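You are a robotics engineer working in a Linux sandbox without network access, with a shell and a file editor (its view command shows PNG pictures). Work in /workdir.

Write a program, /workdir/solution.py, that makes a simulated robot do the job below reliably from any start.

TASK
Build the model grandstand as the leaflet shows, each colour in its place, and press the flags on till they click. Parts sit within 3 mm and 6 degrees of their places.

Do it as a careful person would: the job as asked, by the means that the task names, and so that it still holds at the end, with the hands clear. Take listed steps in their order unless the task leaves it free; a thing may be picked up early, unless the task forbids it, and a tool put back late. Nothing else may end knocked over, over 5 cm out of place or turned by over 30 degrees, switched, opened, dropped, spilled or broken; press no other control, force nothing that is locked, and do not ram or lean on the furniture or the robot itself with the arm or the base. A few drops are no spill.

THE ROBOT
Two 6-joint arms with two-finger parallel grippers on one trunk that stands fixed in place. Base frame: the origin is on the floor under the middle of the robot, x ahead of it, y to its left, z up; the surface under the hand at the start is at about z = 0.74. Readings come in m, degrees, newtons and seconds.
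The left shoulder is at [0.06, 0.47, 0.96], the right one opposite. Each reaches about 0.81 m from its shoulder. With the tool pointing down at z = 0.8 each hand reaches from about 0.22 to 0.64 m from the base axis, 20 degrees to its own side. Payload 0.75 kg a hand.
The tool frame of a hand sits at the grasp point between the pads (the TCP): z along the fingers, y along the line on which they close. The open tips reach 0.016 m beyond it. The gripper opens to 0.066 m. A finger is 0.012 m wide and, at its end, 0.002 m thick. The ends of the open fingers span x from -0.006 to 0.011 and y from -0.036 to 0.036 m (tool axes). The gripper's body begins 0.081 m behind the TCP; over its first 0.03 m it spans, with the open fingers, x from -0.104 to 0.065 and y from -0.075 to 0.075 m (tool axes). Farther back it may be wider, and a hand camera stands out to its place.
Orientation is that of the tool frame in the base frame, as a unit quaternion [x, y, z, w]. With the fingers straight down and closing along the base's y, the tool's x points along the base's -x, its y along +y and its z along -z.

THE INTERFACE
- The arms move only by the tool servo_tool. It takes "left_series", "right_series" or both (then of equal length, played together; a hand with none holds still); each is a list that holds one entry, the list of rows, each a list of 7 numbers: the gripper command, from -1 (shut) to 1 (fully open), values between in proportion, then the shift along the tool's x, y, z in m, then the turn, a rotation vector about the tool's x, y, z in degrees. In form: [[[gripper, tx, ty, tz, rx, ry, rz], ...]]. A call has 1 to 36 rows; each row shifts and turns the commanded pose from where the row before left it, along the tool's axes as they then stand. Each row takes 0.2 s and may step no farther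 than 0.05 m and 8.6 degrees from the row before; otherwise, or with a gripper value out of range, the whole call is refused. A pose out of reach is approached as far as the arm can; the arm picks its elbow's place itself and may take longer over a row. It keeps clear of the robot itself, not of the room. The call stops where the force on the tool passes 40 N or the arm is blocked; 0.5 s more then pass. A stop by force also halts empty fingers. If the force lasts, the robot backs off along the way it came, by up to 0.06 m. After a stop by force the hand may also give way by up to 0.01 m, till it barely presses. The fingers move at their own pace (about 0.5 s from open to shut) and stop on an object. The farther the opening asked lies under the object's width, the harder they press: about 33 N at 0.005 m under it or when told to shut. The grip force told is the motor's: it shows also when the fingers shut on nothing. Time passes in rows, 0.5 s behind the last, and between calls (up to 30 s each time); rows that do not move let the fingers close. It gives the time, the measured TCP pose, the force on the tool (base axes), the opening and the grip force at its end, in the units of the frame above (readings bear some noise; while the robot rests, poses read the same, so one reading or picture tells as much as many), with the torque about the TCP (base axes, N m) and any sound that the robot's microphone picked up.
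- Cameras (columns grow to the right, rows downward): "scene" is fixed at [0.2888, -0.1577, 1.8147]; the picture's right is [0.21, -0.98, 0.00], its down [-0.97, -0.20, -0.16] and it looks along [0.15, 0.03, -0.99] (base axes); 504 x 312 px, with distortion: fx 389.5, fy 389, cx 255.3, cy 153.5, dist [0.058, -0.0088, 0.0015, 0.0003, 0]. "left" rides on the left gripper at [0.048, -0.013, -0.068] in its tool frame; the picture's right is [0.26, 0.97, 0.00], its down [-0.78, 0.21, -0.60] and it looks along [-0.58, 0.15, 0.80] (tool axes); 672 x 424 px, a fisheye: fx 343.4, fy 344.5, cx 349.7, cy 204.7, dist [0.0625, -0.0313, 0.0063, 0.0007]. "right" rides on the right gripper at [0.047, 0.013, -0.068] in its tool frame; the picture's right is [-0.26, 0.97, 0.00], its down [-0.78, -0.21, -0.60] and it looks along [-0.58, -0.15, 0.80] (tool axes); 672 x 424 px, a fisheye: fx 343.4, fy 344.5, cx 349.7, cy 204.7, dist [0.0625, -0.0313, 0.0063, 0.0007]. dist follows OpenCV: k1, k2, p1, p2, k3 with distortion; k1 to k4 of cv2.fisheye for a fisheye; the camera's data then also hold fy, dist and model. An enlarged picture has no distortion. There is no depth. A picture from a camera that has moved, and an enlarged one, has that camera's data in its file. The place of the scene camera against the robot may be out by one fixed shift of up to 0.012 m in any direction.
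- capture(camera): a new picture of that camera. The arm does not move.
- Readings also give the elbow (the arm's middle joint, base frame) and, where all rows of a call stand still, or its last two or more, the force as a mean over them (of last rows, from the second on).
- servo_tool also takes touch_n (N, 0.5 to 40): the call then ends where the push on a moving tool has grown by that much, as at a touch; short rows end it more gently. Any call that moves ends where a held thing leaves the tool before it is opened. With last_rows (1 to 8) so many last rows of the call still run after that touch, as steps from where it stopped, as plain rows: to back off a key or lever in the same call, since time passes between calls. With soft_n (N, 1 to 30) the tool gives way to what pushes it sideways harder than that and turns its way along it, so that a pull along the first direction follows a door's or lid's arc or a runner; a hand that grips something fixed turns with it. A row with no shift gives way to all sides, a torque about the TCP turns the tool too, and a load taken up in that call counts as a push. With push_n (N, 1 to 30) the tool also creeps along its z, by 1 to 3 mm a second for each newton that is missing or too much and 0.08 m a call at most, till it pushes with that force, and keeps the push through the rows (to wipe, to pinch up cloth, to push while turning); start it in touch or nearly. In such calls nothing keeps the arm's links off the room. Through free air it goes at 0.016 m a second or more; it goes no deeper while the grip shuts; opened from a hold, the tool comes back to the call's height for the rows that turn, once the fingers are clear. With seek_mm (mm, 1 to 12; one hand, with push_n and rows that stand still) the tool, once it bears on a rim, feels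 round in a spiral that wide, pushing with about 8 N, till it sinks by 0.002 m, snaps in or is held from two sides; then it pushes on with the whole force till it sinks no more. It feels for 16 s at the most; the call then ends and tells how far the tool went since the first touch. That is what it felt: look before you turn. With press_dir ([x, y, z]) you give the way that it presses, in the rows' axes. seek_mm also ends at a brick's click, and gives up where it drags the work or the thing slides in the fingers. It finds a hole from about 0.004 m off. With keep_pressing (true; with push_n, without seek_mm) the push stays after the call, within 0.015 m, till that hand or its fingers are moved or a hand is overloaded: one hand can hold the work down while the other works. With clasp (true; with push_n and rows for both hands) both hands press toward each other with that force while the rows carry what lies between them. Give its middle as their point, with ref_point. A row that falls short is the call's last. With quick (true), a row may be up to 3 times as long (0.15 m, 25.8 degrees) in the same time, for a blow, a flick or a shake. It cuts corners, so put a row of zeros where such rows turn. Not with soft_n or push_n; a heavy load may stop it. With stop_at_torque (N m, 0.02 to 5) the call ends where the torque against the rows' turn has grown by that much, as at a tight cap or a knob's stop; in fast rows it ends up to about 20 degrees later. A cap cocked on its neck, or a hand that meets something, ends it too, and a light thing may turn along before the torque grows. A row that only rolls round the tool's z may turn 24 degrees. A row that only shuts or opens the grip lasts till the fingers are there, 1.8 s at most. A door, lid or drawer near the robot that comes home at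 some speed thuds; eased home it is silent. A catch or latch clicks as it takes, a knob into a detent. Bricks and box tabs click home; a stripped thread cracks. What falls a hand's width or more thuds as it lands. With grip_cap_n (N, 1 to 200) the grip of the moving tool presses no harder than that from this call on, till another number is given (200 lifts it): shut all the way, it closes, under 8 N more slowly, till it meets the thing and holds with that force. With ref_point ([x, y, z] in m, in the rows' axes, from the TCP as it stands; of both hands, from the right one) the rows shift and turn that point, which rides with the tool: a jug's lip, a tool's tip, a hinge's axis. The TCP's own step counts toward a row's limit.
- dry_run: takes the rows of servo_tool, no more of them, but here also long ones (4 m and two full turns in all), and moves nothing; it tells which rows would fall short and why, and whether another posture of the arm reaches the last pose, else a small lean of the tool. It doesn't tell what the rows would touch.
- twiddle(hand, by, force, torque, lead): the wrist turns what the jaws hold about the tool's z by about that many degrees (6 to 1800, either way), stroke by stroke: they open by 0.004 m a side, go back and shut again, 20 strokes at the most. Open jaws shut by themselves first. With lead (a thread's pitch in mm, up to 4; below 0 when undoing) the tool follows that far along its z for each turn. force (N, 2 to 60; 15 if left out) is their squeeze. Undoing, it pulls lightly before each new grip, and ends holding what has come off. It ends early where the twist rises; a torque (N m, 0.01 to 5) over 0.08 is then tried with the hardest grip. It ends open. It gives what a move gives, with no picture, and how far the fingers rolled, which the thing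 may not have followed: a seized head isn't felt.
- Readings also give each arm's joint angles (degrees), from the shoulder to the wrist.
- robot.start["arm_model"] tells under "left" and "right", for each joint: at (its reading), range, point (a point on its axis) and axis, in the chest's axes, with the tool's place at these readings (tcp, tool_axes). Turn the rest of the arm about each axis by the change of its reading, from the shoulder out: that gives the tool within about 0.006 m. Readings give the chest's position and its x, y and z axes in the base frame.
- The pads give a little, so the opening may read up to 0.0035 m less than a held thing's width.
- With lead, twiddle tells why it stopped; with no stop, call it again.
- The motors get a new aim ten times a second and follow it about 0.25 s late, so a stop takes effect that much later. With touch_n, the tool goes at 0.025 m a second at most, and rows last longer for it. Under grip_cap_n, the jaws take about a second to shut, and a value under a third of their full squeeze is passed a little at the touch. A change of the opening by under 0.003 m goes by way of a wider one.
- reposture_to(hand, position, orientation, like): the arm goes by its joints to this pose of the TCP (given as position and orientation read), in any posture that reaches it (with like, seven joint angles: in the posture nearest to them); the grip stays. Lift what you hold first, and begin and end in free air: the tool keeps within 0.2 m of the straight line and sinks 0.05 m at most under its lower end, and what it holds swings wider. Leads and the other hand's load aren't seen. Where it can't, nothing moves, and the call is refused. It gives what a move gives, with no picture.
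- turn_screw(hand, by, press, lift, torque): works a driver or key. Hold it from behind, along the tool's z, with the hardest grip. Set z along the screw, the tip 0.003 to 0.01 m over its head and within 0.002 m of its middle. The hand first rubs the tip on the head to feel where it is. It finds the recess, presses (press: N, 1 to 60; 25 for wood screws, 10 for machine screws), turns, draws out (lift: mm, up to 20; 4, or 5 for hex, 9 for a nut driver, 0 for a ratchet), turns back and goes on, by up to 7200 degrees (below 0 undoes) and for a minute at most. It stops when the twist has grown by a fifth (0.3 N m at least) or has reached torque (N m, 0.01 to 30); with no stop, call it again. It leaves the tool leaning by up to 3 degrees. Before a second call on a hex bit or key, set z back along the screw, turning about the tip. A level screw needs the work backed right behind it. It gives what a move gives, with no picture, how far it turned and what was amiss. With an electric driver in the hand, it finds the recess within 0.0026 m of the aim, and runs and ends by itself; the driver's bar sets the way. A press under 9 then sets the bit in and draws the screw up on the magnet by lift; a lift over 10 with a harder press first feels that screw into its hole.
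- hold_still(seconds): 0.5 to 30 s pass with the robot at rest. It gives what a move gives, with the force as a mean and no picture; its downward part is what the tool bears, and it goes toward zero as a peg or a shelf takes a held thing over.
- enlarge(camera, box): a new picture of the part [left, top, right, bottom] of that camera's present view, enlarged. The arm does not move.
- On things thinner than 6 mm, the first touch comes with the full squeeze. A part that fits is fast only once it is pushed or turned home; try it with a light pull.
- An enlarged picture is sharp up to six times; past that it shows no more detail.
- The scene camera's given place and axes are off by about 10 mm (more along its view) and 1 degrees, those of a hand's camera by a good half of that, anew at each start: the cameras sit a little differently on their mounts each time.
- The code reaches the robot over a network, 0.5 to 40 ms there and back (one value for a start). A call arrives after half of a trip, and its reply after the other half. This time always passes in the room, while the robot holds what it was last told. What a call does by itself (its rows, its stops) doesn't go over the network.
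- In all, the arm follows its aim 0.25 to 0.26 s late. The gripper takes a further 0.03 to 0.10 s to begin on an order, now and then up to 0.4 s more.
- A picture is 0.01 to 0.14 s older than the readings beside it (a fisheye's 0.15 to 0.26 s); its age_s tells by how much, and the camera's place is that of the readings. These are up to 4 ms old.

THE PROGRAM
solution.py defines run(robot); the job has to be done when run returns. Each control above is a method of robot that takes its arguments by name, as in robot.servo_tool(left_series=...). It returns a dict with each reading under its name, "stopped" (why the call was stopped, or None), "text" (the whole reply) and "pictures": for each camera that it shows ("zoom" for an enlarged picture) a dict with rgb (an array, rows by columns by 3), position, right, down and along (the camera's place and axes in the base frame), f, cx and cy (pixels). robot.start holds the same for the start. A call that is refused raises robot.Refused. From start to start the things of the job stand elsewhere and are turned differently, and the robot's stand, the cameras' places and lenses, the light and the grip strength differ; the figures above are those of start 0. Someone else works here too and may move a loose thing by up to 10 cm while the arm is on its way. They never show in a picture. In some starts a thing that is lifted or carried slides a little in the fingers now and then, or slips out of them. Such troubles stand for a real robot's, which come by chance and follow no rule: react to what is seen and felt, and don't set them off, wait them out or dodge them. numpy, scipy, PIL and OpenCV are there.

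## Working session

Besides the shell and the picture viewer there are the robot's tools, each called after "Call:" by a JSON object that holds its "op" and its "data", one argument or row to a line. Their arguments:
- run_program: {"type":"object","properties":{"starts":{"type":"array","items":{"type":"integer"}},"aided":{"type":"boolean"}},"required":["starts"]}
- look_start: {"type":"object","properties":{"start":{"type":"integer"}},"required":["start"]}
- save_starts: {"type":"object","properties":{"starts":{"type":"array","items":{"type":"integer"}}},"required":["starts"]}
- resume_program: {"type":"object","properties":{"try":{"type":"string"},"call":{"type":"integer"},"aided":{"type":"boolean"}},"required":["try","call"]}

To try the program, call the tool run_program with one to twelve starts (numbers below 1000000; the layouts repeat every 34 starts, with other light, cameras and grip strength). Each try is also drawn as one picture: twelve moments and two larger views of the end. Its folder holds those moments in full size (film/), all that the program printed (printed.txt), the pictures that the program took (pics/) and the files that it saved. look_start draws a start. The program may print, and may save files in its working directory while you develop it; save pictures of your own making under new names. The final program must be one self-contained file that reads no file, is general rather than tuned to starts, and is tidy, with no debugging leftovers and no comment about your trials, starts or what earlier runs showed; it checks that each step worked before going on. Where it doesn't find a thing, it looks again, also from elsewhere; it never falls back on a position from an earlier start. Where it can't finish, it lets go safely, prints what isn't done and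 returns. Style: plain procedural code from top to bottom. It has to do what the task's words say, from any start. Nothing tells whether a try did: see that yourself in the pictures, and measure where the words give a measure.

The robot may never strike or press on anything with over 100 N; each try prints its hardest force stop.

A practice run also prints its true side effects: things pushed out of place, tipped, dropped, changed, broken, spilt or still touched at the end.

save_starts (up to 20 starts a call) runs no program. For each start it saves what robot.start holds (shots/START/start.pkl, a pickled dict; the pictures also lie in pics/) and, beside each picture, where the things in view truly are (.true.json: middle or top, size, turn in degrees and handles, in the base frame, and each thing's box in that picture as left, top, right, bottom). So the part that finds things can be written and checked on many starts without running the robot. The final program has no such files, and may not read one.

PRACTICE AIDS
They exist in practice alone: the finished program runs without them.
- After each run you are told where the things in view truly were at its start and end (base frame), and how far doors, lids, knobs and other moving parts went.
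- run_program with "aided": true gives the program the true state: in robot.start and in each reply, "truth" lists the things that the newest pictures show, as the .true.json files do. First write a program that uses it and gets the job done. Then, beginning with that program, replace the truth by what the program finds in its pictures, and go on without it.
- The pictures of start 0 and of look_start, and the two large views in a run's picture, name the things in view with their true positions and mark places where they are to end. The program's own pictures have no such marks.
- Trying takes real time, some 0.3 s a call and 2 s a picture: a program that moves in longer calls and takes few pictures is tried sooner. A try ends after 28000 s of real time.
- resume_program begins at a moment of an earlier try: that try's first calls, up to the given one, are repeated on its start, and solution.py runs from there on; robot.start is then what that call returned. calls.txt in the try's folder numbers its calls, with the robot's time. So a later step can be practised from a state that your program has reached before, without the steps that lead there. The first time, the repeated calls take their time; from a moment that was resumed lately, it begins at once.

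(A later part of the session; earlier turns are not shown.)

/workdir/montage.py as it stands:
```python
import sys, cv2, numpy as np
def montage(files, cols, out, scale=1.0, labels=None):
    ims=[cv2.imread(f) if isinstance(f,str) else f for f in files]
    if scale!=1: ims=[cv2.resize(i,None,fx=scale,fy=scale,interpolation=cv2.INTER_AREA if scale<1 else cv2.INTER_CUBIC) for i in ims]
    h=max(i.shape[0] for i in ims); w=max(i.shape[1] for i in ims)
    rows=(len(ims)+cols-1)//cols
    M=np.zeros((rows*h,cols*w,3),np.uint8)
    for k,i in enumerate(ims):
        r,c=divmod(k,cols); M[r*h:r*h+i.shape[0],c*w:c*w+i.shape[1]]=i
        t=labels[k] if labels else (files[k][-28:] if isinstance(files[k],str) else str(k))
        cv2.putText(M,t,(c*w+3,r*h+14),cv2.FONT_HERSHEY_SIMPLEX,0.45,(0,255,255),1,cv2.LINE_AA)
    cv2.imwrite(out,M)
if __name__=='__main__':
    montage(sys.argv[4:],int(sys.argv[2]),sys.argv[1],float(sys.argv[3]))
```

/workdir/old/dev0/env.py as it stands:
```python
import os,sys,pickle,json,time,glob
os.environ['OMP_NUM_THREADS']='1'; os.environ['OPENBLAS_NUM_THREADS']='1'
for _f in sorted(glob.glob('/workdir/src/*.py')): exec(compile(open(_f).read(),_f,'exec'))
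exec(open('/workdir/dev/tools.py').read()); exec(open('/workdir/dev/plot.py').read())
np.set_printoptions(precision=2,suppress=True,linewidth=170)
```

```bash
cd /workdir; cat src/d_parts.py; cat src/f_room.py
```

```text
# ---------------------------------------------------------------- the gripper (mm, tool axes)

PAD = np.array([3.2, 0, 12]) * MM
GAP = 4 * MM
OPEN = 66 * MM


@functools.cache
def gripper():
    """The shut gripper in pieces: each with its solid, the side to which it opens and the step of its skin."""
    pieces = []
    for side in (-1, 1):
        sections = [(z, xs, side * np.array(ys)) for z, xs, ys in (
            (16, (-1.7, 8.2), (0, 1.8)), (-2, (-8.2, 11.9), (1.7, 9.7)),
            (-38, (-21, 19), (5.2, 25.5)), (-75, (-27, 19.5), (8, 28.5)))]
        pieces += [(loft(*sections[k:k + 2]), side, step) for k, step in enumerate((4, 9, 14))]
        pieces.append((solid([(20 + 8.8 * np.cos(a), side * y, -50 + 8.8 * np.sin(a))
                              for a in np.arange(6) * np.pi / 3 for y in (6, 26)]), side, 14))
    body = (box((-34, 27), (-77, 77), (-100, -73)), box((27, 62), (-28, 28), (-115, -70)),
            box((-105, -34), (-30, 30), (-145, -81)), box((-38, 38), (-42, 42), (-240, -100)))
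    return pieces + [(piece, 0, step) for piece, step in zip(body, (22, 22, 24, 34))]


@functools.cache
def gripper_skin():
    """For each piece of the shut gripper: points on it, the side to which it opens and the room that it needs."""
    return [(skin_of(piece, step * MM), side, (0.4 * step - 1.2) * MM) for piece, side, step in gripper()]


def finger_tips(width):
    """The outline of the finger tips, by which a camera finds its place on the hand."""
    half = width / 2 / MM
    model = make_model([loft((16, (-1.7, 8.2), side * (half + np.array([0, 1.8]))),
                             (-20, (-14.5, 15.4), side * (half + np.array([3.5, 17.6])))) for side in (-1, 1)])
    keep = model["at"][:, 2] > -16 * MM
    model = {key: value if key == "solids" else value[keep] for key, value in model.items()}
    return dict(model, crease=np.zeros(keep.sum(), bool), black=True)


# ---------------------------------------------------------------- the kit (mm; x to the back, y to the left)

TABLE_TOP = 0.74
MAT, TABLE = -17.7, -23.7
SLOTS = (-80, 0, 80)
CORNERS = ((53, 113), (-53, 113), (53, -113), (-53, -113))
FRAME_STANDS = ((75, -180), (75, -232), (75, -284))
POST_STANDS = ((45, -345), (100, -345), (45, -397), (100, -397))
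WALL_STAND = (-20, -290)
BOARD_STANDS = ((-82, -355), (-82, -220))
SINK = 12


def kit_shape():
    """The mat with the stands of the parts; the origin is where the middle of the base plate's top is at first."""
    stands = [(at, 45.3, 9.4, 7.4) for at in FRAME_STANDS] + [(at, 11.3, 11.3, 13.5) for at in POST_STANDS]
    stands += [(WALL_STAND, 8.3, 103.5, 19.5)] + [(at, 8.4, 52.4, 7.4) for at in BOARD_STANDS]
    solids = [box((-193, 133), (-428, 428), (TABLE, MAT - 0.15))]
    solids += [column(*at, [(z, half_x, half_y) for z in (MAT, MAT + height)]) for at, half_x, half_y, height in stands]
    pegs = [column(-145, y, [(MAT, 4, 4), (MAT + 9, 4, 4)]) for y in (-324, -384)]
    return dict(make_model(solids), bulk=solids + pegs, paints=["mat"] + ["wood"] * len(solids[1:] + pegs))


def plate_shape():
    solids = [box((-66, 66), (-126, 126), (MAT, 0))]
    marks = [edge for y in SLOTS for edge in rim(0, y, 0, 39.2, 3.2)] + rim(53, 0, 0, 2.2, 97.2)
    marks += [edge for y in (-51, 51) for edge in rim(-53, y, 0, 2.2, 46.2)]
    marks += [edge for x, y in CORNERS for edge in rim(x, y, 0, 5.2, 5.2)]
    return dict(make_model(solids, marks), bulk=solids, paints=["white"])


def room_solids():
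    """The table and the wall at its right end, around the kit's origin."""
    return [box((-225, 480), (-600, 600), (TABLE - 40, TABLE)), box((-900, 900), (-800, -603), (-100, 900))]


def leaflet_shape():
    """The sheet, with x up its face, and the dark picture in its corner; its bulk takes in its stand."""
    return dict(make_model([box((0, 297), (-210, 210), (-3, 0))], 3 * rim(45, -125.5, 0, 34, 66.5)),
                bulk=[box((-10, 305), (-218, 218), (-130, 8))], paints=["any"])


def rests_of(solids, middle):
    """The poses in which a body can lie on the plane z = 0, with its middle over the origin."""
    weight = np.average([s["middle"] for s in solids], 0, [ConvexHull(s["corners"]).volume for s in solids])
    hull, rests = ConvexHull(np.concatenate([s["corners"] for s in solids])), []
    heights = -hull.equations @ np.r_[weight, 1]
    for k in np.argsort(heights):
        down = hull.equations[k, :3]
        stable = (hull.equations @ np.r_[weight + heights[k] * down, 1]).max() < 0.02 * MM
        if stable and heights[k] < 3 * heights.min() + 3 * MM and all(down @ T[2, :3] > -0.9 for T in rests):
            R = Rotation.align_vectors([-UP], [down])[0].as_matrix()
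            rests.append(poses(R, np.r_[-(R @ middle)[:2], -hull.equations[k, 3]]))
    return rests


def part_shape(solids, marks, bulk, pinches, hold, sink, turns=(0,), stands=False):
    """A part: its edges; its bulk, as solids with their paints; its pinches, as (xs, ys, zs, axis that the
    fingers close along, turn about z, cost); the best place to hold it with the distances that matter; how deep
    it sinks into its place; the turns about z that leave it the same; and whether it stands by itself."""
    shape = dict(make_model(solids, marks), bulk=[s for s, _ in bulk], paints=[paint for _, paint in bulk],
                 pinches=pinches, hold=np.array(hold) * MM, sink=sink * MM, turns=turns, stands=stands)
    corners = np.concatenate([s["corners"] for s in shape["bulk"]])
    middle = (corners.min(0) + corners.max(0)) / 2
    radius = np.linalg.norm(corners - middle, axis=1).max()
    skin = np.concatenate([skin_of(s, 3 * MM + radius / 12) for s in shape["bulk"]])
    return dict(shape, corners=corners, middle=middle, radius=radius, frail=radius < 0.04, panel=len(solids) == 1, skin=skin,
                rests=rests_of(shape["bulk"], middle), feet=corners[corners[:, 2] < 0.1 * MM], scatter=scattered(shape["bulk"], 160),
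                levers=np.linalg.norm(np.cross((corners - middle)[:, None], np.eye(3)), axis=-1).max(0))


def panel_shape(half_length, height):
    faces = (-2, 2), (-half_length, half_length)
    panel = column(0, 0, [(0, 1, half_length - 1), (1.7, 2, half_length), (height, 2, half_length)])
    pinches = [(*faces, (SINK + 2, height), 0, 0, 0)] + [((-6, 6), faces[1], (0, height), 2, 0, 3)] * (height < 55)
    return part_shape([panel], [], [(box(*faces, (0, height)), "own")], pinches, ((0, 0, height - 12), (50, 40, 25)), SINK)


def frame_shape():
    steps = ((-39, 28), (-13, 45), (13, 62))
    solids = [column(0, 0, [(0, 37.8, 1.8), (1.7, 39, 3), (28, 39, 3)]),
              box((-13, 39), (-3, 3), (28, 45)), box((13, 39), (-3, 3), (45, 62))]
    solids += [column(x + 13, 0, [(z, 4, 3), (z + 4.6, 4, 3), (z + 7, 2.4, 1.4)]) for x, z in steps]
    bulk = [(box((x, x + 26), (-3, 3), (0, z)), "own") for x, z in steps]
    bulk += [(box((x + 9, x + 17), (-3, 3), (z, z + 7)), "own") for x, z in steps]
    pinches = [((x, 39), (-3, 3), (SINK + 2, z), 1, 0, 0) for x, z in steps]
    pinches += [((x + 7, x + 19), (-6.5, 6.5), (0, z + 7), 2, 0, 4) for x, z in steps[:2]]
    pinches += [((-13, 39), (-6.5, 6.5), (28, 45), 0, 0, 4), ((13, 39), (-6.5, 6.5), (45, 62), 0, 0, 4)]
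    return part_shape(solids, [], bulk, pinches, ((0, 0, 28), (25, 25, 25)), SINK)


def row_shape(peg):
    plank = (-12, 12), (-100, 100), (0, 9)
    solids = [box(*plank), column(0, peg, [(9, 2.5, 2.5), (14.2, 2.5, 2.5), (16, 1.3, 1.3)])]
    solids += [pebble((8.9, 11.9), (y - 9, y + 9), (7.7, 19), 1) for y in range(-90, 100, 20)]
    marks = [edge for y in SLOTS for edge in rim(0, y, 9, 4.45, 3.45) + rim(0, y, 0, 4.45, 3.45, -UP)]
    bulk = [(box(*plank), "own"), (box((9, 12), (-99, 99), (9, 19)), "own"),
            (box((-2.5, 2.5), (peg - 2.5, peg + 2.5), (9, 16)), "own")]
    return part_shape(solids, marks, bulk, [((-12, 12), (-72, 72), (2.5, 13), 0, 0, 0)], ((0, 0, 6.5), (50, 35, 3)), 7, stands=True)


def figure_shape():
    hips, torso = ((-6, 6), (-6.9, 6.9), (0, 8.3)), ((-4.5, 5.5), (-7.5, 7.5), (7.6, 21.1))
    head = [(24.5 + 4.2 * np.sin(a), 4.2 * np.cos(a)) for a in np.radians((-60, -20, 15, 50, 80))]
    solids = [pebble(*hips, 1.3), pebble(*torso, 2.4), lathe(0, 0, head, 12), box((-6.4, -2), (-2.9, 2.9), (25.4, 26.1))]
    for side in (-1, 1):
        solids.append(pebble((-12, -4), (0.6 * side, 6.5 * side), (0.2, 5.6), 1.8))
        solids.append(rounded([(0, 6.4 * side, 18), (-7, 5 * side, 7.6)], 1.9))
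    bulk = [(box(*hips), "navy"), (box((-12, -6), (-6.5, 6.5), (0, 5.6)), "navy"), (box(*torso), "own"),
            (lathe(0, 0, [(21.1, 3), (24.3, 4), (27.8, 2.5)], 6), "own")]
    pinches = [(*torso, 1, 0, 0), (*torso, 0, 0, 0.5), (*hips, 1, 0, 0.5)]
    pinches += [((-4, 4), (-8.2, 8.2), torso[2], 1, turn, 3 + abs(turn) / 20) for turn in (-45, -30, -15, 15, 30, 45)]
    return part_shape(solids, [], bulk, pinches, ((0.5, 0, 13.5), (8, 8, 8)), 7, stands=True)


def post_shape():
    solids = [column(0, 0, [(0, 3.8, 3.8), (1.8, 5, 5), (112, 5, 5)]),
              column(0, 0, [(112, 3, 3), (116.5, 3, 3), (121, 1.15, 1.15)])]
    shaft = (-5, 5), (-5, 5), (30, 112)
    bulk = [(box((-5, 5), (-5, 5), (0, 112)), "own"), (box((-3, 3), (-3, 3), (112, 121)), "own")]
    pinches = [(*shaft, 0, 0, 0), (*shaft, 1, 0, 0)]
    return part_shape(solids, [], bulk, pinches, ((0, 0, 85), (5, 5, 60)), SINK, (0, 90, 180, 270))


def roof_shape():
    plate, sign = box((-63, 63), (-124, 124), (0, 4)), ((-8, 8), (-48, 48), (4, 26))
    pins = [lathe(0, y, [(4, 2.5), (11.3, 2.5), (13.1, 1.3)], 12) for y in (-81, 81)]
    marks = [edge for x, y in CORNERS for edge in rim(x, y, 4, 3.5, 3.5) + rim(x, y, 0, 3.5, 3.5, -UP)]
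    bulk = [(plate, "own"), (box(*sign), "white")] + [(column(0, y, [(4, 2.5, 2.5), (13, 2.5, 2.5)]), "own") for y in (-81, 81)]
    return part_shape([plate, box(*sign)] + pins, marks, bulk, [(*sign, 0, 0, 0)], ((0, 0, 12), (20, 20, 15)), 9, (0, 180), True)


def flag_shape():
    cloth = box((-0.6, 0.6), (-25.6, -1.6), (37, 53))
    solids = [lathe(0, 0, [(0, 6.5), (12.9, 6.5)], 16), lathe(0, 0, [(12.9, 1.65), (54, 1.65)], 8), cloth]
    bulk = [(column(0, 0, [(0, 6.4, 6.4), (13, 6.4, 6.4)]), "own"), (box((-1.5, 1.5), (-1.5, 1.5), (13, 54)), "own"), (cloth, "own")]
    pinches = [((-6.5, 6.5), (-6.5, 6.5), (0, 13), 0, turn, 0) for turn in (0, 90)]
    return part_shape(solids, [], bulk, pinches, ((0, 0, 7), (4, 4, 6)), 9, stands=True)


# ---------------------------------------------------------------- room to move

FAR = 0.04
SIGHT = about(0, 19.0)


def hand_clouds(Ts, width):
    """Points on the gripper at many poses, piece by piece, each with the room that it needs."""
    shift = Ts[:, None, :3, 1] * np.reshape(width, (-1, 1, 1)) / 2
    return [(swept(Ts, points) + side * shift, pad) for points, side, pad in gripper_skin()]


def arm_clouds(arm, Ts, width, load=None):
    """The same with the forearm, and with the part that the hand carries."""
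    _, elbow, wrist, _ = forward(arm, joints_for(arm, Ts)[0])
    clouds = hand_clouds(Ts, width) + [(np.linspace(elbow, wrist, 7, axis=1), 0.05)]
    return clouds + ([(swept(Ts @ load["local"], load["shape"]["skin"]), 0.0)] if load else [])


def clearance(clouds, solids):
    """For each pose, the least distance between its points and the solids."""
    least = np.full(len(clouds[0][0]), FAR)
    low, high = np.array([s["corners"].min(0) for s in solids]), np.array([s["corners"].max(0) for s in solids])
    for cloud, pad in clouds:
        gaps = np.maximum(low - cloud.max(1)[:, None], cloud.min(1)[:, None] - high).max(-1) - pad
        for k in np.flatnonzero((gaps < least[:, None]).any(0)):
            near = (gaps[:, k] < least) & (least > -5 * MM)
            least[near] = np.minimum(least[near], -depth_in(solids[k], cloud[near]).max(1) - pad)
    return least


def surroundings(world, arm, *without):
    """The obstacles and the other arm."""
    other = other_arm(world, arm)
    return obstacles(world, *without) + arm_solids(world, other, place(other["hand"]))


def aimed(position, yaw=0.0, tilt=0.0):
    """The tool pointing down, tilted away from the robot and then turned."""
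    return poses(about(2, yaw) @ about(1, 180.0 - tilt), position)


def home(arm):
    return aimed((0.27, np.copysign(0.40, arm["shoulder"][1]), 1.03))


def way_through(arm, stops):
    """Tool poses in small steps of the joints through the stops, and the length of each step."""
    q = joints_for(arm, np.array(stops))[0]
    steps = [q[:1]] + [np.linspace(a, b, int(np.abs(b - a).max() / 1.5) + 3)[1:] for a, b in zip(q, q[1:])]
    Ts = forward(arm, np.concatenate(steps))[0]
    reach = 0.07 + (2 * arm["held"]["shape"]["radius"] if arm["held"] else 0)
    shifts = np.linalg.norm(np.diff(Ts[:, :3, 3], axis=0), axis=1)
    turns = Rotation.from_matrix(np.swapaxes(Ts[:-1, :3, :3], 1, 2) @ Ts[1:, :3, :3]).magnitude()
    return Ts, np.maximum(shifts + reach * turns, 0.26 * turns)


def quickest(arm, ways, solids):
    """The quickest free one of the ways, at a speed that suits the room along it, as one pose for each row."""
    best, least = None, np.inf
    for Ts, lengths in sorted((way_through(arm, stops) for stops in ways), key=lambda way: way[1].sum()):
        if lengths.sum() / 0.03 > 0.8 * least:
            break
        room = clearance(arm_clouds(arm, Ts, arm["width"], arm["held"]), solids)
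        travelled = np.r_[0, np.cumsum(lengths)]
        wanted = np.minimum(room[0] + 0.15 * travelled, room[-1] + 0.15 * (travelled[-1] - travelled)) - 2 * MM
        rows = np.r_[0, np.cumsum(lengths / np.clip(0.8 * np.minimum(room[1:], room[:-1]), 0.005, 0.03))]
        cost = rows[-1] + 15 * max(0, (np.minimum(wanted, 0.015) - room).max() / MM)
        if (room > np.minimum(wanted, 0.007)).all() and cost < least:
            least, count = cost, int(rows[-1]) + 1
            at = np.interp(np.r_[1:count, count - 0.3, count] / count * rows[-1], rows, np.arange(len(rows)))
            q = joints_for(arm, Ts)[0]
            best = forward(arm, np.transpose([np.interp(at, np.arange(len(q)), joint) for joint in q.T]))[0]
    return best


def route(world, arm, goal, detours=0):
    """A free way to a tool pose, or None. Where the plain ways are blocked, so many random detours are tried."""
    start, solids = place(arm["hand"]), surroundings(world, arm, arm["held"])

    def lifted(T, height, inward):
        return pose(height * (UP + inward * unit((arm["shoulder"] - T[:3, 3]) * (1, 1, 0)))) @ T

    def reachable(options):
        return [stops for stops in options if all(joints_for(arm, T)[1] > -2 for T in stops)]

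    def detour():
        a, b = joints_for(arm, np.array([start, goal]))[0]
        T = forward(arm, a + RANDOM.uniform(size=6) * (b - a) + RANDOM.normal(size=6) * (10, 8, 8, 15, 15, 20))[0]
        return [lifted(T, RANDOM.uniform(0.03, 0.2), RANDOM.uniform(-0.3, 0.7))]

    firsts, lasts = (reachable([[]] + [[lifted(T, *lift)] for lift in ((0.04, 0), (0.09, 0), (0.09, 0.6), (0.17, 0.4))]
                               + [[T @ pose((0, 0, -0.05)), lifted(T @ pose((0, 0, -0.05)), 0.06, 0.3)]]) for T in (start, goal))
    way = quickest(arm, [[start, *first, *middle, *last[::-1], goal]
                         for first in firsts for middle in ([], [home(arm)]) for last in lasts], solids)
    if way is None and detours:
        way = quickest(arm, [[start, *firsts[RANDOM.integers(len(firsts))], *middle, *lasts[RANDOM.integers(len(lasts))][::-1], goal]
                             for middle in reachable([detour() for _ in range(detours)])], solids)
    return way


def viewpoints(world, arm, points, distance, slopes, solids, across=()):
    """Tool poses from which the arm's camera sees the points past its open fingers, with their costs, best first.
    Slopes are the heights of view to choose from, the best one first; `across` holds lines of sight to differ from."""
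    middle, whole, mount = points.mean(0), world["robot"].start["pictures"][arm["name"]], arm["camera"]["local"]
    far, slope, bearing, roll = np.meshgrid(distance * np.array([1, 1.25, 1.6, 2.1]), slopes, np.arange(0, 360, 15.0),
                                            np.arange(0, 360, 20.0), indexing="ij")
    R = about(2, bearing) @ about(1, 90.0 + slope) @ about(2, roll)
    cameras = poses(R @ SIGHT.T, middle - far[..., None] * R[..., 2]).reshape(-1, 4, 4)
    Ts = cameras @ inv(mount)
    q, room = joints_for(arm, Ts)
    cost = (2 * np.log(far / distance) + ((slope - slopes[0]) / 40) ** 2).ravel()
    cost += np.exp(-room / 5) + np.abs(q - arm["joints"]).max(1) / 250
    ids = np.flatnonzero(room > 2)
    eyes, which = np.unique(cameras[ids, :3, 3].round(6), axis=0, return_inverse=True)
    free = np.array([~shaded(solids, eye, points + 3 * MM * unit(eye - points)) for eye in eyes]).reshape(-1, len(points))[which]
    P = (points - cameras[ids, None, :3, 3]) @ cameras[ids, :3, :3]
    free &= in_picture(whole, to_pixels(whole, P), 10)
    free &= ~shaded(gripper_solids(inv(mount), OPEN, 2 * MM)[:8], np.zeros(3), P.reshape(-1, 3)).reshape(free.shape)
    cost[ids] -= 3 * np.log(free.mean(1) + 0.02)
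    sights = unit(middle - cameras[ids, :3, 3])
    for sight in across:
        cost[ids] += 2 * (sights @ sight) ** 6 + 0.5 * (sights @ sight) ** 2
    ids = ids[np.argsort(cost[ids])[:400]]
    room = clearance(arm_clouds(arm, Ts[ids], OPEN), solids)
    cost[ids] += 40 * (FAR - room)
    ids = ids[room > 0.02]
    ids = ids[np.argsort(cost[ids])]
    return Ts[ids], cost[ids]
```

```bash
cd /workdir; cat dev/env.py; cat dev/t_chain.py; cat dev/z_log.py; grep -n "STEP" runs/032_start21/log.txt | head -80
```

```text
import os,sys,pickle,json,time,glob,types
os.environ['OMP_NUM_THREADS']='1'; os.environ['OPENBLAS_NUM_THREADS']='1'
for _f in sorted(glob.glob('/workdir/src/*.py')): exec(compile(open(_f).read(),_f,'exec'))
exec(open('/workdir/dev/tools.py').read())
np.set_printoptions(precision=2,suppress=True,linewidth=170)
exec(open('/workdir/dev/env.py').read())
import copy
def step_index(run,start,name):
    R=Run(run,start); return [o['index'] for o in R.obs if o.get('step')==name][0]
def chain(w,p,verbose=False):
    out=[]; 
    for n in range(6):
        t=time.time(); step=plan(w,p,7); q=p
        if np.isinf(step['cost']) and p['parent'] is w['kit']:
            try: q,step=in_the_way(w,p); out.append('[aside %s]'%q['name'])
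            except RuntimeError as e: out.append('STUCK'); return False,out
        if np.isinf(step['cost']): out.append('INF'); return False,out
        out.append(pdesc(w,q,step)+' (%.0fs)'%(time.time()-t))
        for a in w['arms']: a['held']=None
        if step['kind']=='build': return True,out
        if step['kind']=='hand':
            a=step['taker']; a['joints']=joints_for(a,step['spot']@step['regrasp']['G'])[0]; locate(a)
            a['held']=q; a['grasp']=step['regrasp']; q.update(parent=a['hand'],local=inv(step['regrasp']['G']))
        else: q.update(parent=w['kit'],local=inv(place(w['kit']))@step['spot'])
    return False,out
def cases(run,start,name,seed,count,only=None):
    rng=np.random.default_rng(seed); idx=step_index(run,start,name)
    for k in range(count):
        R,w,p=at_step(run,start,idx); sh=p['shape']
        rests=[r for r in sh['rests'] if r[2,2]<0.9]
        if 'flag' in name: rests=rests[:2]
        while True:
            j=rng.integers(len(rests)); xy=np.array([rng.uniform(-205,200),rng.uniform(-530,90)])*MM
            if xy[0]>0.1 and xy[1]>-0.22: continue
            T=pose((*xy,ground(w,np.r_[xy,0])),(0,0,rng.uniform(0,360)))@rests[j]
            if clearance([(swept((place(w['kit'])@T)[None],sh['skin']),0.0)],standing(w,obstacles(w,p)))[0]>0.012: break
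        if only is not None and k not in only: continue
        p.update(parent=w['kit'],local=T,known=True)
        ok,out=chain(w,p)
        print(start,name,k,'rest',j,'up',rests[j][2,:3].round(1),(xy/MM).round(),'OK' if ok else 'FAIL',len(out),flush=True)
        if not ok or len(out)>2 or only is not None or os.environ.get('V'): print('      '+'\n      '.join(out),flush=True)
if __name__=='__main__':
    for a in sys.argv[1:]:
        run,start,name,seed,count,*only=a.split(':'); cases(int(run),int(start),name,int(seed),int(count),[int(o) for o in only] or None)


# ======== development logging
import pickle, time, traceback, os
_print = print
np.set_printoptions(precision=2, suppress=True, linewidth=200)
class Stream:
    f = None

    def append(self, o):
        self.f = self.f or open('obs.pkl', 'wb')
        pickle.dump(o, self.f); self.f.flush()


DEV = dict(calls=0, obs=Stream(), moves=[], out=None, t=0.0, world=None, t0=time.process_time())


def log(*a):
    _print('%4d %6.1f' % (DEV['calls'], DEV['t']), *a, file=DEV['out'], flush=True)


def tw(T):
    return twist_of(T) * np.r_[[1000] * 3, [57.3] * 3]


class Cap(BaseException):
    pass


class Spy:
    def __init__(self, robot):
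        self.robot, self.start = robot, robot.start
        self.Refused = robot.Refused

    def __getattr__(self, name):
        def call(**k):
            if DEV['calls'] > DEV.get('cap', 1350):
                raise Cap()
            r = getattr(self.robot, name)(**k)
            DEV['calls'] += 1
            DEV['t'] = r.get('t', DEV['t']) or DEV['t']
            for p in (r.get('pictures') or {}).values():
                p['index'] = DEV['calls']
            if name == 'servo_tool':
                n = [x for x in k if x.endswith('series')][0][:-7]
                DEV['moves'].append((DEV['calls'], n, len(k[n + '_series'][0]), r[n + '_position'], r[n + '_ft_force'], r[n + '_width'], r['text']))
                words = [l for l in r['text'].split('\n') if not l.startswith(('left_', 'right_', 't:', 'chest')) and 'allow a turn' not in l]
                if r['stopped'] or any(w in r['text'] for w in ('heard', 'short')):
                    log('REPLY', n, r['stopped'], ' | '.join(words)[:300])
            return r
        return call


def state(world, full=False):
    keys = ('local', 'known', 'built', 'errors', 'lag', 'lag doubt', 'grip', 'width', 'joints', 'reading', 'command', 'white', 'gain', 'clicked', 'steps', 'goal', 'lay')
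    idx = lambda t: None if t is None else [t is o for o in world['things']].index(True)
    out = [dict({k: (t[k].copy() if k == 'lag doubt' else t[k]) for k in keys if k in t and (full or k != 'gain')}, parent=idx(t['parent']), **({'held': idx(t['held'])} if 'held' in t else {})) for t in world['things']]
    return out, world['cov'].astype(np.float64 if full else np.float32) if full else None


def restore(world, st):
    for t, s in zip(world['things'], st[0]):
        t.update(s)
        for k in ('parent', 'held'):
            if k in s:
                t[k] = None if s[k] is None else world['things'][s[k]]
    if st[1] is not None:
        world['cov'] = st[1].astype(float)


def wrap(name, after=None, before=None):
    f = globals()[name]

    def g(*a, **k):
        if before: before(*a, **k)
        r = f(*a, **k)
        if after: after(r, *a, **k)
        return r
    globals()[name] = g


def _match(r, world, thing, pic, around=None):
    d = tw(inv(place(thing)) @ r['pose'])
    log('  fit', pic.get('index'), 'LR'[pic['camera'] is world['arms'][1]['camera']], thing['name'], 'score %.2f n %d strain %.1f' % (r['score'], r['count'], r['strain']), 'd', d, 'sd', np.sqrt(np.diag(r['cov'])) * np.r_[[1000] * 3, [57.3] * 3])
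    DEV['obs'].append(dict(index=pic.get('index'), arm=int(pic['camera'] is world['arms'][1]['camera']), thing=thing['name'], pose=r['pose'], prior=r['prior'], score=r['score'], state=state(world)))


def _pic(r, world, arm, *a, **k):
    DEV['obs'].append(dict(index=r.get('index'), arm=int(arm is world['arms'][1]), thing=None, state=state(world, DEV.get('full'))))


def _pin(r, world, pic, part, spot):
    log('pin', pic['index'], part['name'], r, np.round(spot * 1000), tw(part['local']) if r else '')
    DEV['obs'].append(dict(index=pic['index'], pin=part['name'], spot=spot, ok=r, thing=None, state=state(world)))


wrap('match', _match)
wrap('take_picture', _pic)
wrap('pin_down', _pin)
wrap('make_world', lambda r, robot: DEV.update(world=r))
wrap('observe_fingers', lambda r, world, arm, pic: log('fingers', arm['name'], r, arm['camera']['local'][:3, 3] * 1000))
_run = globals().get('run')


def finish():
    pickle.dump(DEV.get('drives'), open('drives.pkl', 'wb'))
    pickle.dump((None, DEV['moves'], state(DEV['world'], True), {k: v for k, v in DEV['start'].items()}), open('data.pkl', 'wb'))
    log('cpu %.0f' % (time.process_time() - DEV['t0']), 'mem', __import__('resource').getrusage(0).ru_maxrss // 1024)


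def run(robot):
    DEV['out'] = open('log.txt', 'w'); DEV['full'] = True
    DEV['start'] = {k: ({c: {a: b for a, b in p.items()} for c, p in v.items()} if k == 'pictures' else v) for k, v in robot.start.items()}
    try:
        globals().get('experiment', _run)(Spy(robot))
    except (Exception, Cap):
        _print(traceback.format_exc()[-200:])
        log(traceback.format_exc())
    finish()


def _step(r, world, part, good, kinds=None):
    if 'grasp' not in r:
        return log('PLAN', part['name'], 'NONE')
    g = r['grasp']
    z = (place(part) @ g['G'])[:3, 2]
    log('PLAN', part['name'], r['arm']['name'], '%.1f' % r['cost'], 'pad', moved(g['G'], PAD) * 1000, 'w %.1f' % (g['width'] * 1000), 'tilt %d az %d' % (np.degrees(np.arccos(-z[2])), np.degrees(np.arctan2(z[1], z[0]))), r['kind'], '' if r['kind'] == 'build' else np.round(tw(r['spot'])), 'SLANT' if g['width'] != g['narrow'] else '')


def _off(r, part, goal):
    log('   off', part['name'], tw(inv(goal) @ inv(place(part['support'])) @ place(part)))


def _drive(r, world, arm, Ts, free=True):
    DEV.setdefault('drives', []).append(dict(call=DEV['calls'], arm=arm['name'], q0=DEV['q0'], path=readings_for(arm, Ts), cmd=joints_for(arm, arm['command'])[0], q=arm['joints'], lag=DEV['lag0'], free=free, held=arm['held'] and arm['held']['name'], F=r[arm['name'] + '_ft_force'], M=r[arm['name'] + '_ft_torque']))
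    log('   drive', arm['name'][0], len(Ts), 'free' if free else 'CONTACT', 'miss', (place(arm['hand'])[:3, 3] - Ts[-1][:3, 3]) * 1000, '%.2f' % norm(turn_of(inv(Ts[-1]) @ place(arm['hand']))), 'F', np.array(r[arm['name'] + '_ft_force']), 'w %.1f' % (arm['width'] * 1000))


def snap(world, part):
    DEV['obs'].append(dict(index=DEV['calls'], step=part['name'], thing=None, pin=None, state=state(world, True), grasps=[a.get('grasp') for a in world['arms']]))
    log('STEP', part['name'])


wrap('plan', _step)
wrap('off_goal', _off)
wrap('drive', _drive, lambda world, arm, *a, **k: DEV.update(q0=arm['joints'], lag0=arm['lag']))
wrap('next_step', None, snap)
wrap('set_fingers', lambda r, world, arm, width: log('   fingers', arm['name'][0], '%.1f -> %.1f' % (width * 1000, arm['width'] * 1000)))
wrap('shows_paint', lambda r, world, pic, part: r or log('   NO PAINT', part['name']))
wrap('need', None, lambda c, t: c or log('TROUBLE', t))
wrap('hunt', lambda r, world, part, c: log('HUNT', part['name'], r, tw(part['local']) if r else ''), lambda world, part, c: log('hunting', part['name'], c * 1000))
wrap('learn_height', lambda r, world, part, point, rise: log('   RIM', part['name'], '%.1f' % (rise * 1000), tw(inv(part['goal']) @ inv(place(part['support'])) @ place(part))))
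wrap('find_cloth', lambda r, world, pic, part: r and log('CLOTH TURNED', part['name'], tw(part['local'])))
wrap('review', None, lambda world: log('REVIEW'))
wrap('put_aside', None, lambda world, arm: log('ASIDE'))
wrap('confirm', lambda r, world, arms, part, goal: r or log('NOT CONFIRMED', part['name']))


def print(*a, **k):
    if a and isinstance(a[0], Exception) and not isinstance(a[0], RuntimeError):
        log('BUG', traceback.format_exc())
        DEV['bugs'] = DEV.get('bugs', 0) + 1
        if DEV['bugs'] > 3: raise Cap()
    key = str(a[0])[:90]
    if key not in DEV.setdefault('said', []):
        DEV['said'].append(key)
        _print(key)
77:  43   78.6 STEP left frame
149:  76  132.7 STEP left frame
216: 106  180.4 STEP middle frame
283: 136  223.1 STEP right frame
351: 164  263.5 STEP red row
427: 195  307.2 STEP white row
495: 225  354.0 STEP blue row
563: 254  396.0 STEP yellow figure
693: 287  452.0 STEP green figure
697: 287  452.0 STEP green figure
729: 302  506.5 STEP orange figure
819: 333  566.1 STEP wall
928: 372  624.1 STEP yellow board
1006: 407  678.4 STEP green board
1078: 438  727.3 STEP back left post
1180: 471  793.2 STEP back left post
1292: 505  846.9 STEP front left post
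1409: 546  916.3 STEP back right post
1518: 584  978.4 STEP front right post
1594: 613 1025.3 STEP green figure
1674: 628 1076.7 STEP green figure
```

```bash
cd /workdir; cat dev/tools.py | head -90; ls runs/032_start21 runs/032_start21/film; sed -n 690,730p runs/032_start21/log.txt | cut -c1-200 | grep -v "fit\|drive"
```

```text
sys.path.insert(0,'/workdir')
from montage import montage
def loadpic(run,idx,start=None):
    d=glob.glob('/workdir/runs/%03d_start%s'%(run,'*' if start is None else start))[0]
    f=glob.glob(d+'/pics/%03d_*.json'%idx)[0]
    c=json.load(open(f)); c={k:(np.array(v) if isinstance(v,list) else v) for k,v in c.items()}
    c['rgb']=cv2.imread(f[:-4]+'png')[:,:,::-1].copy(); return c
def save(img,out='/tmp/m.png'): cv2.imwrite(out,np.ascontiguousarray(img[:,:,::-1]))
def tile(ims,cols,out='/tmp/m.png',scale=1.0,labels=None): montage([np.ascontiguousarray(i[:,:,::-1]) for i in ims],cols,out,scale,labels)
def draw(img,view,model,T,col=(255,0,255),sc=1,most=1500):
    ids,c,_=visible_edges(view,model,T,most)
    if len(ids):
        for u,v in outline(view,model,T,ids,c)['uv']: cv2.circle(img,(int(((u+.5)*sc-.5)*16),int(((v+.5)*sc-.5)*16)),10,col,-1,cv2.LINE_AA,4)
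    return img
def big(pic,sc=1,gam=1):
    im=cv2.resize(pic['rgb'],None,fx=sc,fy=sc,interpolation=cv2.INTER_CUBIC)
    return im if gam==1 else (255*(im/255.)**gam).astype(np.uint8)
def rundata(run,start='*'):
    d=glob.glob('/workdir/runs/%03d_start%s'%(run,start))[0]; out=list(pickle.load(open(d+'/data.pkl','rb')))
    if out[0] is None:
        out[0]=[]; f=open(d+'/obs.pkl','rb')
        try:
            while True: out[0].append(pickle.load(f))
        except EOFError: pass
    return out
def tw(T): return twist_of(T)*np.r_[[1000]*3,[57.3]*3]
def truth(s):
    out={}
    for f in glob.glob('/workdir/shots/%d/pics/*.true.json'%s):
        for t in json.load(open(f))['things']: out[(t['name'],tuple(t['centre']))]=t
    return list(out.values())
def true_kit(s):
    fr=max([t['centre'] for t in truth(s) if 'frame' in t['name']],key=lambda c:c[1]); return pose([fr[0]-0.075,fr[1]+0.18,0.7637])
def fake_world(s):
    return make_world(types.SimpleNamespace(start=pickle.load(open('/workdir/shots/%d/start.pkl'%s,'rb'))))
def _restore(world, st):
    if len(st[0])==len(world['things'])-1:
        sh=lambda i: i if i is None or i<7 else i+1
        L=[dict(s,**{k:sh(s[k]) for k in ('parent','held') if k in s}) for s in st[0]]
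        for s in L[7:]:
            if s.get('built') and s['parent']==6: s['parent']=7
        L.insert(7,dict(local=np.eye(4),parent=6)); C=st[1]
        if C is not None:
            C=np.insert(np.insert(C.astype(float),[56]*6,0,0),[56]*6,0,1); C[56:62,56:62]=CREEP
        st=L,C
    for t, s in zip(world['things'], st[0]):
        t.update(s)
        for k in ('parent', 'held'):
            if k in s: t[k] = None if s[k] is None else world['things'][s[k]]
    if st[1] is not None: world['cov'] = block_diag(st[1].astype(float),np.zeros((len(world['cov'])-len(st[1]),)*2))
class Run:
    def __init__(s,run,start):
        s.run,s.start=run,start; s.obs,s.moves,s.final,st=rundata(run,start)
        s.w=make_world(types.SimpleNamespace(start=st)); s.taken={o['index']:o for o in s.obs if o.get('thing') is None and 'pin' not in o}
        _restore(s.w,s.final)
        files=sorted(int(os.path.basename(f).split('_')[0]) for f in glob.glob('/workdir/runs/%03d_start%s/pics/*.png'%(run,start)))
        files=[f for f in files if f>0]; s.file=dict(zip(sorted(s.taken)[::-1],files[::-1]))
    def part(s,name): return next(t for t in s.w['things'] if t.get('name')==name)
    def pic(s,i,restore=True):
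        o=s.taken[i]
        if restore: _restore(s.w,o['state'])
        return dict(loadpic(s.run,s.file[i],s.start),camera=s.w['arms'][o['arm']]['camera'],index=i)
    def at(s,o): _restore(s.w,o['state'])
def truth_world(s):
    w=fake_world(s); K=true_kit(s); w['kit'].update(local=K,known=True); P=w['parts']
    for a in w['arms']: a['joints']=joints_for(a,home(a))[0]; locate(a)
    T=truth(s); 
    def setp(p,t):
        z=t['centre'][2]-K[2,3]; R=pose(turn=(0,0,t['yaw']+90))
        if t.get('tilt',0)>60: R=R@pose(turn=(0,90,0))
        p.update(known=True,local=pose(np.array(t['centre'])-K[:3,3])@R@pose(-p['shape']['middle']))
        low=moved(p['local'],p['shape']['corners'])[:,2].min(); p['local'][2,3]+=ground(w,p['local'][:3,3])-low
    tr=[]
    for f in glob.glob('/workdir/shots/%d/pics/*.true.json'%s):
        l=json.load(open(f))['things']
        if len([t for t in l if 'row' in t['name']])>len([t for t in tr if 'row' in t['name']]) : tr=l
    for p,t in zip(P[3:6],[t for t in tr if 'row' in t['name']]): setp(p,t)
    for p,t in zip(P[6:9],[t for t in T if 'figure' in t['name']]): setp(p,t)
    r=[t for t in T if 'grandstand roof' in t['name']]
    if r: setp(P[16],r[0])
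    else: P[16].update(known=True,local=pose((0.058,0.28,MAT*MM)))
    if glob.glob('/workdir/runs/015_start%d'%s):
        R=Run(15,s)
        for k in (17,18):
            if R.w['parts'][k]['known']: P[k].update(known=True,local=R.w['parts'][k]['local'])
    w['leaflet']['local']=pose((0,{15:-0.05,16:0.06,1:-0.08}.get(s,0),0))@w['leaflet']['local']
    return w
def gdesc(T):
    z=T[:3,2]; return 'tilt %d az %d'%(np.degrees(np.arccos(-z[2])),np.degrees(np.arctan2(z[1],z[0])))
def pdesc(w,p,pl):
runs/032_start21:
calls.txt
data.pkl
drives.pkl
film
film.png
log.txt
obs.pkl
pics
printed.txt
solution.py

runs/032_start21/film:
00_0s.png
01_41s.png
02_79s.png
03_126s.png
04_180s.png
05_257s.png
06_404s.png
07_563s.png
08_740s.png
09_866s.png
10_1012s.png
11_1162s.png
 287  452.0    off yellow figure [ 0.19 -0.27 -0.02 -0.04 -1.17  0.06]
 287  452.0 STEP green figure
 287  452.0 PLAN green figure NONE
 287  452.0 PLAN green figure NONE
 287  452.0 TROUBLE no hand can bring the green figure to its place
 287  452.0 STEP green figure
 289  471.7 hunting green figure [577.75 -37.89 758.24]
 291  477.7    fingers r 66.0 -> 65.8
 294  484.6    fingers r 66.0 -> 65.8
 297  495.3    fingers r 66.0 -> 65.8
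 300  506.5    fingers r 66.0 -> 65.8
 302  506.5 HUNT green figure True [109.72 -11.81 -18.05   0.46   0.3   39.99]
 302  506.5 PLAN green figure NONE
 302  506.5 PLAN green figure NONE
 302  506.5 TROUBLE no hand can bring the green figure to its place
 302  506.5 STEP orange figure
 302  506.5 PLAN orange figure right 2.0 pad [ 0.5  0.  16.6] w 15.0 tilt 30 az 156 build  
```

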